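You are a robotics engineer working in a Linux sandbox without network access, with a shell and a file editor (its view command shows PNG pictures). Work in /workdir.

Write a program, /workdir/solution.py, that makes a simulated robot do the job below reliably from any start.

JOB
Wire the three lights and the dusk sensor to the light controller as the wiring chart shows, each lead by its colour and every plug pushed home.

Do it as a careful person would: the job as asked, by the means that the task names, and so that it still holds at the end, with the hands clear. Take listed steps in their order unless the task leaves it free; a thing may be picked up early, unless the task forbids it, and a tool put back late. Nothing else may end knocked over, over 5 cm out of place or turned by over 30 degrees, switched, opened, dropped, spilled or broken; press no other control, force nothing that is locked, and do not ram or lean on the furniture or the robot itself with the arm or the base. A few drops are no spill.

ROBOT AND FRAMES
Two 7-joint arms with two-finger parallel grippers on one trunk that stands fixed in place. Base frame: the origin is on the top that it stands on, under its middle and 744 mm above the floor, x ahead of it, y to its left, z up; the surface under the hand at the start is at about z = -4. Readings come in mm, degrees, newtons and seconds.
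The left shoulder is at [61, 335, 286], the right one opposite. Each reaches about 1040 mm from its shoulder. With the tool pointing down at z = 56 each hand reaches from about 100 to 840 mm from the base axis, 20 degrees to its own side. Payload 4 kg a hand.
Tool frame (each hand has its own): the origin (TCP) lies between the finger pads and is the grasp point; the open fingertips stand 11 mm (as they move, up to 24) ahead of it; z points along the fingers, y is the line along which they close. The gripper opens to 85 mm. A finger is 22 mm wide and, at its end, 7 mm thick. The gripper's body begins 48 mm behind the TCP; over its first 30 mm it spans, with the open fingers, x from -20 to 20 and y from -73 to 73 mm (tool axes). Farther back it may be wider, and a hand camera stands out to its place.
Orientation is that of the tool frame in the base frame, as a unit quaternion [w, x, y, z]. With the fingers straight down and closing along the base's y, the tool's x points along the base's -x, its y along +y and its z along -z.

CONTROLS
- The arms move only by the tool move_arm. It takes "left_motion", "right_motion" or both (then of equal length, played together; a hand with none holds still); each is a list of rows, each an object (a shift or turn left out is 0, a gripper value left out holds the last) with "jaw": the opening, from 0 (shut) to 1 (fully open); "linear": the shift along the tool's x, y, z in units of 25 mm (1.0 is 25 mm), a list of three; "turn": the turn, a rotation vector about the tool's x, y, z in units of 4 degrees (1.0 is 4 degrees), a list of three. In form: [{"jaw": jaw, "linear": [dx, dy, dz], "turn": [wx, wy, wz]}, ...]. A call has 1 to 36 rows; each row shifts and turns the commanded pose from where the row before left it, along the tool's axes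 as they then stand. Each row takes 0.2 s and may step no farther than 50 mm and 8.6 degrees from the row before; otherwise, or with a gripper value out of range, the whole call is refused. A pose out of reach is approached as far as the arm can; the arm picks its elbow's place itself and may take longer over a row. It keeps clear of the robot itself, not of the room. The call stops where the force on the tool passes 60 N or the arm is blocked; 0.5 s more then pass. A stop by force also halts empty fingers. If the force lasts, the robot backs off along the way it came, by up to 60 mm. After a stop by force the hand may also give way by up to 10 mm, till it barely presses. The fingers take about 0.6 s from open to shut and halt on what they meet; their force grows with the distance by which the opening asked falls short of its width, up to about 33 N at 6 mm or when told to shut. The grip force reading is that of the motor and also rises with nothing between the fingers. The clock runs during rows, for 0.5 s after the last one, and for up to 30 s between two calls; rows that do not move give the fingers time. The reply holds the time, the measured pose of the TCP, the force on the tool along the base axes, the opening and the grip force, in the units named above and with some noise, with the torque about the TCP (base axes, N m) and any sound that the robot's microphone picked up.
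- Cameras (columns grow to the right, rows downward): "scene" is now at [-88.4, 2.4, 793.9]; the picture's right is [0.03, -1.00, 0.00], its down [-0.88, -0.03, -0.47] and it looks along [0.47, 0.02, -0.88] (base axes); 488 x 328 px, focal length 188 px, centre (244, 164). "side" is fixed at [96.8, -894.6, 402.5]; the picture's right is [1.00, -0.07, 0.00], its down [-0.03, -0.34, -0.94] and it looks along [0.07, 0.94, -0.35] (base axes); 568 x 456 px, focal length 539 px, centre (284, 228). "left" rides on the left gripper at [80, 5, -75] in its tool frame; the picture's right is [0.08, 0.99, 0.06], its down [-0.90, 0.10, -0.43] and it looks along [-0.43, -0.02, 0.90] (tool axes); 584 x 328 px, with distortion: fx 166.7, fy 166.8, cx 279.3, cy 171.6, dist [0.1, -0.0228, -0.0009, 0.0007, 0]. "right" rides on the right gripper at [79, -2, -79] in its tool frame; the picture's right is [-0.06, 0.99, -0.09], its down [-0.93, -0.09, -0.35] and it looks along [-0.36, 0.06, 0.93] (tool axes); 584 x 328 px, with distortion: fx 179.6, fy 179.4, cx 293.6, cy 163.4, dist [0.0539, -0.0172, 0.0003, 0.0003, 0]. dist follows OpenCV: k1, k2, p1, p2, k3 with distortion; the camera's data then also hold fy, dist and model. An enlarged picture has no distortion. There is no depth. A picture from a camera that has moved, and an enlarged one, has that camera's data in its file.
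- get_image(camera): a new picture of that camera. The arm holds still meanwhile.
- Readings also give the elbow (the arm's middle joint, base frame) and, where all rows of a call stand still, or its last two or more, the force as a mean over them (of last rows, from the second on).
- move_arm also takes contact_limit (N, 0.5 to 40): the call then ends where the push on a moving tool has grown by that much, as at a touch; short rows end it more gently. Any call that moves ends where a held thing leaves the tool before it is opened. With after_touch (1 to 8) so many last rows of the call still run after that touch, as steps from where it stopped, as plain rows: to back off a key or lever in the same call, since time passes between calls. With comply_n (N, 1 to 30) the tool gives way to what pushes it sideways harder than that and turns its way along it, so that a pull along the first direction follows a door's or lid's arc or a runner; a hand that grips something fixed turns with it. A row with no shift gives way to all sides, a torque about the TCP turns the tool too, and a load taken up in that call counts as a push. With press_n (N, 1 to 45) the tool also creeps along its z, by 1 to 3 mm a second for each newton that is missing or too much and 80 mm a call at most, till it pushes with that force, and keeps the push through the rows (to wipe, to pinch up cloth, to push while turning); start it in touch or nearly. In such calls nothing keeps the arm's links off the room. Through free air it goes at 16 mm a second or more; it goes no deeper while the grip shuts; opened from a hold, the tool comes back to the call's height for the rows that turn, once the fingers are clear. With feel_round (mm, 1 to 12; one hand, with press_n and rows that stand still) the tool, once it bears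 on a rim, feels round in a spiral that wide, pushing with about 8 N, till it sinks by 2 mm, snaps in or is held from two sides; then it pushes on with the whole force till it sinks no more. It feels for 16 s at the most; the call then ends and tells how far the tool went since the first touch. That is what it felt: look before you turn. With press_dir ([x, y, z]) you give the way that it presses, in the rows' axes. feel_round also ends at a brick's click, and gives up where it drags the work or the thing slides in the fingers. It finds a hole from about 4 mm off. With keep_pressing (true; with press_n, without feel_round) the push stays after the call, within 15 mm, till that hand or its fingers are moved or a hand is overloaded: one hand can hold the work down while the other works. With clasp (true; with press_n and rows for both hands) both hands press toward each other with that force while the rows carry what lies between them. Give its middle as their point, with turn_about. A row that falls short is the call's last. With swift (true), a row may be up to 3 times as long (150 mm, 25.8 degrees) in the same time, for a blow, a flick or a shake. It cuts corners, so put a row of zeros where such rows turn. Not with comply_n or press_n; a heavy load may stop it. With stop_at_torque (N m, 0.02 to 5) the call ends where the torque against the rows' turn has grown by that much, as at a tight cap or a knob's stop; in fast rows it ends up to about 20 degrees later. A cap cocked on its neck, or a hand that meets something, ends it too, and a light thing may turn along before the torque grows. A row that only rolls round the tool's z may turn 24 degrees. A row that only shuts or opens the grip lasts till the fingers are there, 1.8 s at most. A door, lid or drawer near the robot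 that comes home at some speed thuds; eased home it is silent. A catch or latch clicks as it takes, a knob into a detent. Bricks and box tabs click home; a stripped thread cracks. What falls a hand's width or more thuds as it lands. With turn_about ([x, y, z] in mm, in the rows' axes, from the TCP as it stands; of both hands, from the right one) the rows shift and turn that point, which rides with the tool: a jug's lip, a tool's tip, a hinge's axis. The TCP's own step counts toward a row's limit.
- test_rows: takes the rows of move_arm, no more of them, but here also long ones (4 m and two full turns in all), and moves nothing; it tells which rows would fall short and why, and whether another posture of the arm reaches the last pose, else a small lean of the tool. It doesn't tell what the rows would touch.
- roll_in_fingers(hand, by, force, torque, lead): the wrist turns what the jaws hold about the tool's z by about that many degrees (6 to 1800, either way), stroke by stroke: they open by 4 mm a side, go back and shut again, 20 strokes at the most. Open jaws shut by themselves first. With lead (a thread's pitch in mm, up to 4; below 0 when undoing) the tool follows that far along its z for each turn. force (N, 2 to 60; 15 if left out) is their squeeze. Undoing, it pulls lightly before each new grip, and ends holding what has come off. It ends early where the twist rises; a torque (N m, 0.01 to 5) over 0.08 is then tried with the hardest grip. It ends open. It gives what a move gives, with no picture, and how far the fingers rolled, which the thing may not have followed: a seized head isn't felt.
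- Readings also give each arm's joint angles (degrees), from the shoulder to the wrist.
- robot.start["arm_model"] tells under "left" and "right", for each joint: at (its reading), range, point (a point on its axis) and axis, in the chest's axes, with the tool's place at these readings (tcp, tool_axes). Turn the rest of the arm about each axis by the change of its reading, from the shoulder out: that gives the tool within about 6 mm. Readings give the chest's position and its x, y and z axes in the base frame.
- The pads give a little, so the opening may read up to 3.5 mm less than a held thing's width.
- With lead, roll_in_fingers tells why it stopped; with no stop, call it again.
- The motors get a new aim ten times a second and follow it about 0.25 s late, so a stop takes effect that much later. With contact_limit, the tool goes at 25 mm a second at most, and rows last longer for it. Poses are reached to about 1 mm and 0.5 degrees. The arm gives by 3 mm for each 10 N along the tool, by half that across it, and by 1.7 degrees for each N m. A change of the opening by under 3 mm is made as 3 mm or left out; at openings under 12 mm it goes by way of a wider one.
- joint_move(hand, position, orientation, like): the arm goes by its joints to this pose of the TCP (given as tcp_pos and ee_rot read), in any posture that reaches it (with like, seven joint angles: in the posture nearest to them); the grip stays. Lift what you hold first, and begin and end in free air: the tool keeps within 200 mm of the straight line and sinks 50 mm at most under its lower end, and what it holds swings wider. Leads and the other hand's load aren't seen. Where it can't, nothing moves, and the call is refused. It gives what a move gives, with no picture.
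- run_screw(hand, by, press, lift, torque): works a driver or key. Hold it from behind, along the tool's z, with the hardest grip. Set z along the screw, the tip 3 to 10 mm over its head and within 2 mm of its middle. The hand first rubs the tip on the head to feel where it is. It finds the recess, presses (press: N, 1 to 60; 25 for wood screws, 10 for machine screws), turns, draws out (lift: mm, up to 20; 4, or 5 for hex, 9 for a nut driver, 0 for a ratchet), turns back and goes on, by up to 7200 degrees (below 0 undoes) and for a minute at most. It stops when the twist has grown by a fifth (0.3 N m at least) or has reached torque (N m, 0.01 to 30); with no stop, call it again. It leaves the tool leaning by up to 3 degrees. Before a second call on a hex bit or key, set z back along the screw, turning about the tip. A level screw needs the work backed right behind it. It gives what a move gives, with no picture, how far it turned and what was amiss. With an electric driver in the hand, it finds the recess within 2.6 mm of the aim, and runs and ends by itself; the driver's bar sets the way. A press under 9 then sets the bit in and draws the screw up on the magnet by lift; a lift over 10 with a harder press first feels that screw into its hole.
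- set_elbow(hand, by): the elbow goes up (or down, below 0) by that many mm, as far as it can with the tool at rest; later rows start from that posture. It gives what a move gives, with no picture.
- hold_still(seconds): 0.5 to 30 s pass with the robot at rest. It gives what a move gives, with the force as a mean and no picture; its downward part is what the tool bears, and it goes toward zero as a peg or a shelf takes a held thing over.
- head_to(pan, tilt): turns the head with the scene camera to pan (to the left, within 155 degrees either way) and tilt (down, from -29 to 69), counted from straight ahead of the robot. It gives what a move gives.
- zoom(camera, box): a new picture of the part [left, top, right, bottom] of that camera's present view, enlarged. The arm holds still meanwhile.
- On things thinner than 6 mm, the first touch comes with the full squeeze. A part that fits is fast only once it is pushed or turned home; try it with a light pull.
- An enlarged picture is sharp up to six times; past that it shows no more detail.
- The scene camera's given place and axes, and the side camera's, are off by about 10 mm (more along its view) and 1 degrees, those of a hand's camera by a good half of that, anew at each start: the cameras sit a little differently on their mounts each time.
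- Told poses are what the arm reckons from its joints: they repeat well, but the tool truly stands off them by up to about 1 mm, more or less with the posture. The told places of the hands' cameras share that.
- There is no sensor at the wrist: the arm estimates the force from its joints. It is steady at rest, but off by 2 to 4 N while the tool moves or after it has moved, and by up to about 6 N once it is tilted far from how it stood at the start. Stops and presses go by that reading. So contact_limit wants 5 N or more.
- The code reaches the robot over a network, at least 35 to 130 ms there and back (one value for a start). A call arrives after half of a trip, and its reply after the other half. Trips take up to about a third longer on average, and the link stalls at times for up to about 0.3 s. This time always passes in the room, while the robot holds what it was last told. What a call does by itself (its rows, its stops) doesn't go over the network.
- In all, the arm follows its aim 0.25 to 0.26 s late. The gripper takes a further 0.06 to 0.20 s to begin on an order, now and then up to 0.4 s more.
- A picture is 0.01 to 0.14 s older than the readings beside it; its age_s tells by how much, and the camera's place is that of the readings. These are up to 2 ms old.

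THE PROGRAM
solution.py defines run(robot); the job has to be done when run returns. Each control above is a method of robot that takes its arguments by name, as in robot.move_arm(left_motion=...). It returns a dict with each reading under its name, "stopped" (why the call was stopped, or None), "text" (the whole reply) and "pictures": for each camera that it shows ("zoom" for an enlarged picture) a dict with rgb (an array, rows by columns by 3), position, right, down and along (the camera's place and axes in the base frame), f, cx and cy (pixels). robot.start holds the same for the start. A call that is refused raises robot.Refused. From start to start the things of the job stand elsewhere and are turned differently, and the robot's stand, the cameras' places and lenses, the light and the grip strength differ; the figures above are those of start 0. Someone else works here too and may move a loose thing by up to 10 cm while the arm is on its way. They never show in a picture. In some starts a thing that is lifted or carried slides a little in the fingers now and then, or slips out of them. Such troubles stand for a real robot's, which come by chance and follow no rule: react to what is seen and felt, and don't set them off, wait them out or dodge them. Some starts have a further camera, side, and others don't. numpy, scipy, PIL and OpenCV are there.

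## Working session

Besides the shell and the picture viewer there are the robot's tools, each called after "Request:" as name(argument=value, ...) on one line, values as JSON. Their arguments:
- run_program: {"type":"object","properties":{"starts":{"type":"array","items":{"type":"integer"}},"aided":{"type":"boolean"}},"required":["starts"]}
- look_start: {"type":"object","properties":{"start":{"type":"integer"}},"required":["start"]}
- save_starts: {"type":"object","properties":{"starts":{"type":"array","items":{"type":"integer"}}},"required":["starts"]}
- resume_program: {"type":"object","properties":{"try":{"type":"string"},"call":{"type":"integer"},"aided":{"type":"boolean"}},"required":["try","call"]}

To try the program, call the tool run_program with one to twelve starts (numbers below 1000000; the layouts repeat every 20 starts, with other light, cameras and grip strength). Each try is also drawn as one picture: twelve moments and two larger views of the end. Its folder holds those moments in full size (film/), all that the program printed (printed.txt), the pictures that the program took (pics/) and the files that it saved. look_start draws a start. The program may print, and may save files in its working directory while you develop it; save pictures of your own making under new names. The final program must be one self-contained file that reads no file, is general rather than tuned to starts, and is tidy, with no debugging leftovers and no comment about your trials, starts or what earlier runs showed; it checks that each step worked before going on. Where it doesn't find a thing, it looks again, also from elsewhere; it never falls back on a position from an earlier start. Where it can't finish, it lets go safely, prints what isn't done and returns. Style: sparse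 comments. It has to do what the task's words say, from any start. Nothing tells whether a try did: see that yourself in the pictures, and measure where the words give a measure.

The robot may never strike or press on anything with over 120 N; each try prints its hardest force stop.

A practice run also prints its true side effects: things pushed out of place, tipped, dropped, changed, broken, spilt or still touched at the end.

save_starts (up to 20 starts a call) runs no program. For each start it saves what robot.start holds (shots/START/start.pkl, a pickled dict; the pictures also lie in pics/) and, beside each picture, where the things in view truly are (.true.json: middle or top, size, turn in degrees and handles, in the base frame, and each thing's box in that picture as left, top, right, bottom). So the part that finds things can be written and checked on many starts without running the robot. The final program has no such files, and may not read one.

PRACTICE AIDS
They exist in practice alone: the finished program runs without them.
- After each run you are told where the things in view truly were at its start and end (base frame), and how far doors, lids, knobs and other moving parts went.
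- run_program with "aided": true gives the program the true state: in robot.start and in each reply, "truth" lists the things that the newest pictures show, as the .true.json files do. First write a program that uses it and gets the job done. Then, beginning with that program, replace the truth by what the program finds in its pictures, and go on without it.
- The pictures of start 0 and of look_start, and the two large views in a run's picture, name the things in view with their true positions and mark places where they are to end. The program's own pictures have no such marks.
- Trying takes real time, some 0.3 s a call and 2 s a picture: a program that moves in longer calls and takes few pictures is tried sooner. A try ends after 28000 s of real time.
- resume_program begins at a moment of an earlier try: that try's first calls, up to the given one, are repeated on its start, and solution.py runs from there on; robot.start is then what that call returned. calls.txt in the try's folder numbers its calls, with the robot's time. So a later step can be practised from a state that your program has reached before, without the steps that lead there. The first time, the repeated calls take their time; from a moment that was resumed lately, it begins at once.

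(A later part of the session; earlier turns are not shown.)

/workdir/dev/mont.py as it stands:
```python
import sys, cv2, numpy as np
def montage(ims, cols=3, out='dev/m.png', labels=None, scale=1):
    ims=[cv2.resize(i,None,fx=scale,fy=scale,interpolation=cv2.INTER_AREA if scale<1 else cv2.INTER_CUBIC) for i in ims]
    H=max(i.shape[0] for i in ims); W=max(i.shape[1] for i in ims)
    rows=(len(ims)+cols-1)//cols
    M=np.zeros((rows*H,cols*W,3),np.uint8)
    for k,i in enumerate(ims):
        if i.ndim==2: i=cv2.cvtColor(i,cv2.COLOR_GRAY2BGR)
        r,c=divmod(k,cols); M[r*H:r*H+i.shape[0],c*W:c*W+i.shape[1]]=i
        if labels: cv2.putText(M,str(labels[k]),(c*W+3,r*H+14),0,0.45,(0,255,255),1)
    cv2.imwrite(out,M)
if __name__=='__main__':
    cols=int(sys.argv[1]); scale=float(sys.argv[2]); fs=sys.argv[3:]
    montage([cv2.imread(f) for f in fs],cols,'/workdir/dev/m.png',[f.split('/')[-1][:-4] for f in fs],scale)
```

Request:
run_program(starts=[200,201,214,216], aided=true)

```text
start 200: the program ran to its end; ended at 65 s after 59 calls; force stops 0; side effects: none; picture: runs/010_start200/film.png
truly, at the start (base frame, mm): red lead middle [292.0, 96.0, -1.0]; red plug middle [318.0, 361.0, 4.0], turned -73.0 degrees; red plug middle [275.0, -172.0, 4.0], turned -12.0 degrees; blue lead middle [200.0, -150.0, 0.0]; blue plug middle [273.0, 108.0, 4.0], turned -123.0 degrees; blue plug middle [176.0, -420.0, 4.0], turned -121.0 degrees; yellow lead middle [109.0, -29.0, -1.0]; yellow plug middle [57.0, 214.0, 4.0], turned -61.0 degrees; yellow plug middle [133.0, -290.0, 4.0], turned -108.0 degrees; white lead middle [234.0, -74.0, -1.0]; white plug middle [222.0, 199.0, 4.0], turned -84.0 degrees; white plug middle [246.0, -346.0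, 4.0], turned -81.0 degrees; wiring chart middle [562.0, 34.0, 122.0], turned -85.0 degrees; lamp carton middle [584.0, 478.0, 72.0], turned 35.0 degrees
truly, at the end (base frame, mm): red lead middle [292.0, 96.0, -1.0]; red plug middle [318.0, 361.0, 4.0], turned -73.0 degrees; red plug middle [275.0, -172.0, 4.0], turned -12.0 degrees; blue lead middle [200.0, -150.0, 0.0]; blue plug middle [273.0, 108.0, 4.0], turned -123.0 degrees; blue plug middle [176.0, -420.0, 4.0], turned -121.0 degrees; yellow lead middle [109.0, -29.0, -1.0]; yellow plug middle [57.0, 214.0, 4.0], turned -61.0 degrees; yellow plug middle [133.0, -290.0, 4.0], turned -108.0 degrees; white lead middle [234.0, -74.0, -1.0]; white plug middle [222.0, 199.0, 4.0], turned -84.0 degrees; white plug middle [246.0, -346.0, 4.0], turned -81.0 degrees
-0.12, 0.76, 0.51, 0.61], [-0.31, 0.46, 0.96, 0.48], [-0.36, 0.62, 0.56, 0.89]]
[17 9s] sight scene 0 ['A', 'B', 'C', 'D']
[18 9s] words ('POST', 'STEP', 'SPOT', 'SENSOR') [[0.36, 0.22, 0.83, -0.02], [-0.13, 0.1, -0.14, 0.76]]
[18 9s] sight scene -270 ['SPOT', 'SENSOR']
the left hand finds no place to look from
[21 16s] words ('A', 'B', 'C', 'D') [[0.87, -0.21, -0.23, -0.28], [-0.14, 0.89, 0.49, 0.67], [-0.3, 0.39, 0.92, 0.39], [-0.36, 0.69, 0.61, 0.91]]
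[21 16s] sight left 0 ['A', 'B', 'C', 'D']
[23 19s] words ('A', 'B', 'C', 'D') [[0.92, -0.27, -0.26, -0.33], [-0.18, 0.84, 0.56, 0.63], [-0.3, 0.46, 0.96, 0.48], [-0.38, 0.73, 0.58, 0.98]]
[23 19s] sight left 0 ['A', 'B', 'C', 'D']
[25 22s] words ('A', 'B', 'C', 'D') [[0.91, -0.26, -0.25, -0.31], [-0.25, 0.88, 0.56, 0.71], [-0.33, 0.49, 0.97, 0.51], [-0.38, 0.64, 0.58, 0.94]]
[25 22s] sight left 0 ['A', 'B', 'C', 'D']
[28 27s] words ('POST', 'STEP', 'SPOT', 'SENSOR') [[0.39, 0.31, 0.9, 0.02], [-0.07, 0.23, -0.06, 0.9]]
[28 27s] sight left -270 ['SPOT', 'SENSOR']
the right hand finds no place to look from
[34 43s] sight right 0 []
[36 48s]   hop off right [156.    7.8  46.5 136.9  47.7  57.1  13.3] [148.4   7.1  37.6 136.8  48.4  58.4  12.1] [ 0.2 -0.  -0.1]
[37 48s] words ('A', 'B', 'C', 'D') [[0.73, -0.06, -0.1, -0.09], [-0.11, 0.67, 0.28, 0.49]]
[37 48s] sight right 0 ['A', 'B']
[40 52s] words ('A', 'B', 'C', 'D') [[0.82, -0.19, -0.19, -0.22], [-0.18, 0.85, 0.54, 0.61]]
[40 52s] sight right 0 ['A', 'B']
[43 56s] words ('POST', 'STEP', 'SPOT', 'SENSOR') [[0.78, 0.03, 0.23, -0.09], [0.07, 0.87, 0.28, 0.31]]
[43 56s] sight right 270 ['POST', 'STEP']
[45 62s] adjust 28 miss 0.1 0.04 {'left': array([ 4.5, -3.2, -3.1, -0.3, -0.5,  0.1]), 'right': array([-4.3, -3.5,  5.4, -0.1,  0.3,  0. ]), 'scene': array([ 3.6, -9.8, 18.6, -0.7, -0.1, -0.4])}
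[45 62s] bench [336.1 -34.7  -4. ] 1.56
[45 62s] A [ 0.1 74.5 39. ] [('s', 0.1), ('l', 0.4), ('l', -0.6), ('l', -1.0), ('r', 0.2), ('r', 0.2)]
[45 62s] B [-0.1 24.8 39.1] [('s', 0.1), ('l', 0.4), ('l', -1.5), ('l', -0.8), ('r', 0.4), ('r', 0.0)]
[45 62s] C [  0.  -24.8  38.9] [('s', -0.5), ('l', -0.0), ('l', 0.6), ('l', 0.5)]
[45 62s] D [  0.  -74.4  38.7] [('s', -0.0), ('l', -0.1), ('l', -1.8), ('l', 0.2)]
[45 62s] POST [ -0.  319.4  39.2] [('s', -0.0), ('r', -0.0)]
[45 62s] SENSOR [  -0.7 -319.5   39. ] [('s', -0.1), ('l', 0.1)]
[45 62s] SPOT [  -0.7 -199.6   39.2] [('s', -0.1), ('l', -0.3)]
[45 62s] STEP [ -0.8 199.4  40.3] [('s', -0.1), ('r', 0.5)]
[58 62s] tiles 13

start 201: the program crashed; ended at 217 s after 99 calls; force stops 0; side effects: none; picture: runs/010_start201/film.png
truly, at the start (base frame, mm): red lead middle [278.0, 320.0, -1.0]; red plug middle [177.0, 568.0, 4.0], turned 22.0 degrees; red plug middle [272.0, 56.0, 4.0], turned 148.0 degrees; blue lead middle [122.0, 243.0, -1.0]; blue plug middle [126.0, 506.0, 4.0], turned -82.0 degrees; blue plug middle [68.0, -19.0, 4.0], turned -120.0 degrees; yellow lead middle [186.0, 138.0, -1.0]; yellow plug middle [172.0, 404.0, 4.0], turned -75.0 degrees; yellow plug middle [91.0, -86.0, 4.0], turned -179.0 degrees; white lead middle [247.0, 190.0, -1.0]; white plug middle [296.0, 414.0, 4.0], turned -55.0 degrees; white plug middle [204.0, -67.0, 4.0], turned 84.0 degrees; wiring chart middle [566.0, 160.0, 134.0], turned -93.0 degrees
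truly, at the end (base frame, mm): red lead middle [278.0, 320.0, -1.0]; red plug middle [177.0, 568.0, 4.0], turned 22.0 degrees; red plug middle [272.0, 56.0, 4.0], turned 148.0 degrees; blue lead middle [122.0, 243.0, -1.0]; blue plug middle [126.0, 506.0, 4.0], turned -82.0 degrees; blue plug middle [68.0, -19.0, 4.0], turned -120.0 degrees; yellow lead middle [186.0, 138.0, -1.0]; yellow plug middle [172.0, 404.0, 4.0], turned -75.0 degrees; yellow plug middle [91.0, -86.0, 4.0], turned -179.0 degrees; white lead middle [247.0, 190.0, -1.0]; white plug middle [296.0, 414.0, 4.0], turned -55.0 degrees; white plug middle [204.0, -67.0, 4.0], turned 84.0 degrees
, -0. ,  0.4, -0.5]), 'scene': array([ 0.9,  2. ,  0.8,  0.5, -0.1,  1.2])}
joint_move was refused: it found no way there; nothing moved
[76 165s]   hop off left [-116.2   -1.7  -50.4  136.1  -35.2   39.1  -79.1] [-105.8   -1.5  -40.6  136.3  -35.    38.6  -79.8] [ 0.4  0.  -0.3]
[78 167s] sight left 270 []
the left hand finds no place to look from
[83 178s] words ('A', 'B', 'C', 'D') [[-0.38, 0.68, 0.58, 0.96], [-0.37, 0.49, 0.96, 0.49], [-0.09, 0.8, 0.52, 0.61]]
[83 178s] sight left 0 ['D', 'C', 'B']
[86 187s] words ('A', 'B', 'C', 'D') [[-0.41, 0.67, 0.59, 0.95], [-0.3, 0.41, 0.95, 0.45], [-0.21, 0.88, 0.53, 0.7]]
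[86 187s] sight left 0 ['D', 'C', 'B']
the left hand finds no place to look from
[88 191s]   hop off left [-120.2   -4.9 -149.2   98.4 -147.2  -65.4  -86.1] [-112.7   -5.5 -140.4   98.  -148.9  -65.   -84.5] [-0.   0.9  0.5]
[89 194s]   hop off left [-160.    14.1 -160.    60.  -160.   -95.   -85.7] [-149.8   14.8 -155.6   59.9 -155.5  -96.   -89.1] [0.6 0.3 0.2]
the right arm finds no free way
the right arm finds no free way
the right arm finds no free way
the right hand finds no place to look from
[92 204s] words ('A', 'B', 'C', 'D') [[-0.44, 0.73, 0.59, 0.96], [-0.31, 0.46, 0.94, 0.45], [-0.2, 0.89, 0.52, 0.72], [0.84, -0.17, -0.19, -0.24]]
[92 204s] sight right 0 ['D', 'C', 'B', 'A']
[94 208s] words ('A', 'B', 'C', 'D') [[-0.36, 0.59, 0.24, 0.71], [-0.22, 0.26, 0.58, 0.31], [-0.22, 0.75, 0.33, 0.6], [0.79, -0.1, -0.11, -0.16]]
[94 208s] sight right 0 ['D', 'C', 'B', 'A']
[96 209s] words ('A', 'B', 'C', 'D') [[0.09, 0.24, -0.1, 0.22], [-0.17, 0.34, 0.47, 0.31], [-0.14, 0.81, 0.36, 0.61], [0.81, -0.14, -0.17, -0.19]]
[96 209s] sight right 0 ['C', 'B', 'A']
the right hand finds no place to look from
[98 217s] adjust 66 miss 0.38 0.14 {'left': array([ 2.9, -4.3,  8.2,  0.4, -0.5, -0.1]), 'right': array([-1.3,  2.5,  9.4, -0. ,  0.4, -0.5]), 'scene': array([ 0.8,  1.8,  1. ,  0.5, -0.1,  1.1])}
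Traceback (most recent call last):
  File "solution.py", line 972, in run
    site.survey()
    ~~~~~~~~~~~^^
  File "solution.py", line 829, in survey
    self.find_sockets()
    ~~~~~~~~~~~~~~~~~^^
  File "solution.py", line 897, in find_sockets
    raise Trouble('not all sockets were found')
<run_path>.Trouble: not all sockets were found

start 214: the program crashed; ended at 120 s after 64 calls; force stops 0; side effects: none; picture: runs/010_start214/film.png
truly, at the start (base frame, mm): red lead middle [315.0, 265.0, -3.0]; red plug middle [510.0, 460.0, 3.0], turned -130.0 degrees; red plug middle [120.0, 71.0, 3.0], turned -126.0 degrees; blue lead middle [208.0, 321.0, -3.0]; blue plug middle [366.0, 508.0, 3.0], turned -127.0 degrees; blue plug middle [-43.0, 232.0, 3.0], turned -161.0 degrees; yellow lead middle [182.0, 202.0, -3.0]; yellow plug middle [370.0, 399.0, 3.0], turned -168.0 degrees; yellow plug middle [-30.0, 92.0, 3.0], turned -177.0 degrees; white lead middle [301.0, 161.0, -2.0]; white plug middle [477.0, 369.0, 3.0], turned -147.0 degrees; white plug middle [112.0, -25.0, 3.0], turned -128.0 degrees; wiring chart middle [608.0, 53.0, 135.0], turned -135.0 degrees
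truly, at the end (base frame, mm): red lead middle [315.0, 265.0, -3.0]; red plug middle [510.0, 460.0, 3.0], turned -130.0 degrees; red plug middle [120.0, 71.0, 3.0], turned -126.0 degrees; blue lead middle [208.0, 321.0, -3.0]; blue plug middle [366.0, 508.0, 3.0], turned -127.0 degrees; blue plug middle [-43.0, 232.0, 3.0], turned -161.0 degrees; yellow lead middle [182.0, 202.0, -3.0]; yellow plug middle [370.0, 399.0, 3.0], turned -168.0 degrees; yellow plug middle [-30.0, 92.0, 3.0], turned -177.0 degrees; white lead middle [301.0, 161.0, -2.0]; white plug middle [477.0, 369.0, 3.0], turned -147.0 degrees; white plug middle [112.0, -25.0, 3.0], turned -128.0 degrees
('POST', 'STEP', 'SPOT', 'SENSOR') [[0.91, -0.01, 0.41, -0.05], [0.08, 0.92, 0.3, 0.3]]
[36 53s] sight left 270 ['POST', 'STEP']
the left hand finds no place to look from
[38 56s] words ('A', 'B', 'C', 'D') [[0.83, -0.18, -0.15, -0.22], [-0.16, 0.87, 0.47, 0.68], [-0.34, 0.46, 0.91, 0.42]]
[38 56s] sight left 0 ['A', 'B', 'C']
[40 60s] words ('A', 'B', 'C', 'D') [[0.9, -0.25, -0.22, -0.29], [-0.17, 0.89, 0.52, 0.68]]
[40 60s] sight left 0 ['A', 'B']
the left arm finds no free way
the left arm finds no free way
the left hand finds no place to look from
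[44 76s] sight right -270 []
[47 82s] words ('A', 'B', 'C', 'D') [[-0.08, 0.79, 0.55, 0.58]]
[47 82s] sight right 0 ['B']
[49 85s] words ('A', 'B', 'C', 'D') [[0.92, -0.25, -0.24, -0.33], [-0.1, 0.79, 0.56, 0.62], [-0.3, 0.43, 0.96, 0.5]]
[49 85s] sight right 0 ['A', 'B', 'C']
[51 88s] sight right 0 []
the right hand finds no place to look from
[52 93s] adjust 27 miss 0.3 0.07 {'left': array([ 3.6,  5. ,  5.3,  0.7, -0.2, -0.2]), 'right': array([ 0.3,  1.2, -2.3,  0.4, -0. ,  0.1]), 'scene': array([-6.3,  5.3,  1.3,  0.3,  0.6, -0.5])}
[54 98s] sight left 270 []
the left hand finds no place to look from
[56 101s] words ('A', 'B', 'C', 'D') [[0.85, -0.17, -0.16, -0.23], [-0.18, 0.9, 0.54, 0.69], [-0.33, 0.52, 0.96, 0.53]]
[56 101s] sight left 0 ['A', 'B', 'C']
the left hand finds no place to look from
the left hand finds no place to look from
the right arm finds no free way
the right hand finds no place to look from
[59 111s] sight right 0 []
[61 114s] words ('A', 'B', 'C', 'D') [[0.9, -0.28, -0.25, -0.34], [-0.19, 0.85, 0.58, 0.69], [-0.3, 0.43, 0.96, 0.51]]
[61 114s] sight right 0 ['A', 'B', 'C']
[63 116s] sight right 0 []
the right hand finds no place to look from
[64 120s] adjust 33 miss 0.31 0.08 {'left': array([ 3.4,  5.3,  4.9,  0.6, -0.2, -0.2]), 'right': array([ 0.4,  1.6, -2.8,  0.4,  0. ,  0.1]), 'scene': array([-6.5,  5.2,  2. ,  0.3,  0.6, -0.5])}
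Traceback (most recent call last):
  File "solution.py", line 972, in run
    site.survey()
    ~~~~~~~~~~~^^
  File "solution.py", line 829, in survey
    self.find_sockets()
    ~~~~~~~~~~~~~~~~~^^
  File "solution.py", line 897, in find_sockets
    raise Trouble('not all sockets were found')
<run_path>.Trouble: not all sockets were found

start 216: the program ran to its end; ended at 74 s after 49 calls; force stops 0; side effects: none; picture: runs/010_start216/film.png
truly, at the start (base frame, mm): red lead middle [191.0, -293.0, 0.0]; red plug middle [159.0, -21.0, 5.0], turned -89.0 degrees; red plug middle [182.0, -563.0, 5.0], turned 97.0 degrees; blue lead middle [136.0, -282.0, 0.0]; blue plug middle [81.0, -33.0, 5.0], turned -70.0 degrees; blue plug middle [41.0, -524.0, 5.0], turned -83.0 degrees; yellow lead middle [179.0, -207.0, 2.0]; yellow plug middle [139.0, 64.0, 5.0], turned -13.0 degrees; yellow plug middle [162.0, -470.0, 5.0], turned -140.0 degrees; white lead middle [266.0, -230.0, 0.0]; white plug middle [231.0, 34.0, 5.0], turned -98.0 degrees; white plug middle [273.0, -500.0, 5.0], turned -91.0 degrees; wiring chart middle [544.0, -242.0, 139.0], turned -86.0 degrees
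truly, at the end (base frame, mm): red lead middle [191.0, -293.0, 0.0]; red plug middle [159.0, -21.0, 5.0], turned -89.0 degrees; red plug middle [182.0, -563.0, 5.0], turned 97.0 degrees; blue lead middle [136.0, -282.0, 0.0]; blue plug middle [81.0, -33.0, 5.0], turned -70.0 degrees; blue plug middle [41.0, -524.0, 5.0], turned -83.0 degrees; yellow lead middle [179.0, -207.0, 2.0]; yellow plug middle [139.0, 64.0, 5.0], turned -13.0 degrees; yellow plug middle [162.0, -470.0, 5.0], turned -140.0 degrees; white lead middle [266.0, -230.0, 0.0]; white plug middle [231.0, 34.0, 5.0], turned -98.0 degrees; white plug middle [273.0, -500.0, 5.0], turned -91.0 degrees
[14 8s] sight scene -270 ['SENSOR', 'SPOT']
[16 13s] words ('POST', 'STEP', 'SPOT', 'SENSOR') [[-0.01, 0.53, 0.18, 0.19], [0.77, -0.1, 0.28, -0.13]]
[16 13s] sight left 270 ['STEP', 'POST']
[20 19s] words ('A', 'B', 'C', 'D') [[-0.4, 0.73, 0.62, 0.94], [-0.33, 0.49, 0.94, 0.47], [-0.18, 0.89, 0.53, 0.69], [0.89, -0.26, -0.24, -0.31]]
[20 19s] sight left 0 ['D', 'C', 'B', 'A']
[22 22s] words ('A', 'B', 'C', 'D') [[-0.44, 0.77, 0.55, 0.97], [-0.32, 0.5, 0.9, 0.46], [-0.2, 0.88, 0.5, 0.66], [0.76, -0.12, -0.15, -0.16]]
[22 22s] sight left 0 ['D', 'C', 'B', 'A']
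[24 25s] words ('A', 'B', 'C', 'D') [[-0.27, 0.46, 0.81, 0.38], [-0.17, 0.59, 0.19, 0.47], [-0.1, 0.05, 0.1, 0.07]]
[24 25s] sight left 0 ['C', 'B']
the left hand finds no place to look from
[29 36s] words ('POST', 'STEP', 'SPOT', 'SENSOR') [[-0.04, 0.25, -0.02, 0.93], [0.39, 0.3, 0.9, 0.02]]
[29 36s] sight right -270 ['SENSOR', 'SPOT']
the right arm finds no free way
the right arm finds no free way
the right hand finds no place to look from
the right arm finds no free way
the right arm finds no free way
the right arm finds no free way
the right hand finds no place to look from
[36 61s] words ('A', 'B', 'C', 'D') [[-0.32, 0.43, 0.96, 0.47], [-0.39, 0.67, 0.57, 0.96], [-0.22, 0.89, 0.56, 0.7], [0.91, -0.26, -0.24, -0.33]]
[36 61s] sight right 0 ['C', 'D', 'B', 'A']
[40 67s] words ('POST', 'STEP', 'SPOT', 'SENSOR') [[0.09, 0.91, 0.33, 0.29], [0.89, -0.06, 0.38, -0.1]]
[40 67s] sight right 270 ['STEP', 'POST']
[41 70s]   hop off right [ -94.6   -9.6 -136.6   86.2 -148.   -70.1 -113.1] [ -88.1  -10.8 -128.1   86.1 -150.4  -69.2 -111.2] [-0.2 -0.7 -0.1]
[42 73s] adjust 28 miss 0.16 0.08 {'left': array([ 3.6, -3.4, 12.5, -0.2, -0.1, -0.5]), 'right': array([-4. ,  4.3, -9.9, -0.1,  0.4,  0.2]), 'scene': array([  7.1,  -1. , -16. ,  -0.3,  -0.5,   0.3])}
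[42 73s] bench [ 311.9 -202.6   -4. ] 1.8
[42 73s] A [ 0.1 83.4 42.3] [('s', 0.2), ('l', 0.8), ('l', 0.5), ('r', 1.1)]
[42 73s] B [-0.1 27.8 42.8] [('s', -0.1), ('l', 0.7), ('l', 0.7), ('l', 1.7), ('r', 1.0)]
[42 73s] C [ -0.1 -27.8  43.2] [('s', 0.1), ('l', 0.4), ('l', 0.8), ('l', 0.9), ('r', 0.7)]
[42 73s] D [  0.1 -83.4  43.3] [('s', 0.5), ('l', -0.1), ('l', 1.3), ('r', -0.1)]
[42 73s] POST [ -0.2 319.9  42.8] [('s', 0.1), ('l', 0.4), ('r', 0.4)]
[42 73s] SENSOR [   0.2 -319.7   44.2] [('s', 0.1), ('r', 0.4)]
[42 73s] SPOT [   0.5 -200.    43.6] [('s', 0.2), ('r', 0.3)]
[42 73s] STEP [ -0.2 200.   43.4] [('s', 0.2), ('l', 0.3), ('r', 0.4)]
[48 73s] tiles 6
```

```bash
cd /workdir && grep -h "chart\|strips" runs/010*/printed.txt | cut -c1-200; python3 dev/mont.py 4 0.45 $(ls runs/010_start214/*front.jpg | head -16) $(ls runs/010_start201/*front.jpg | head -12) $(ls runs/010_start200/*front.jpg | tail -4)
```

```text
[5 0s] strips [(np.float64(0.9761909863182583), array([354.7, -25.9,  72. ]), array([ 0., -1.,  0.]))]
the chart cannot be read
chart: {'red': ('A', 'STEP'), 'blue': ('B', 'POST'), 'yellow': ('C', 'SENSOR'), 'white': ('D', 'SPOT')}
[5 0s] strips [(np.float64(0.9465872496685618), array([375.6, 174.6,  72. ]), array([0.1, 1. , 0. ]))]
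chart: {'red': ('A', 'STEP'), 'blue': ('B', 'POST'), 'yellow': ('C', 'SENSOR'), 'white': ('D', 'SPOT')}
[5 0s] strips [(np.float64(0.9239786162691322), array([408.7, 115.3,  72. ]), array([0.7, 0.7, 0. ]))]
chart: {'red': ('A', 'STEP'), 'blue': ('B', 'POST'), 'yellow': ('C', 'SENSOR'), 'white': ('D', 'SPOT')}
[5 0s] strips [(np.float64(0.917139314507893), array([ 359.7, -187.7,   72. ]), array([ 0., -1.,  0.]))]
chart: {'red': ('A', 'STEP'), 'blue': ('B', 'POST'), 'yellow': ('C', 'SENSOR'), 'white': ('D', 'SPOT')}
```

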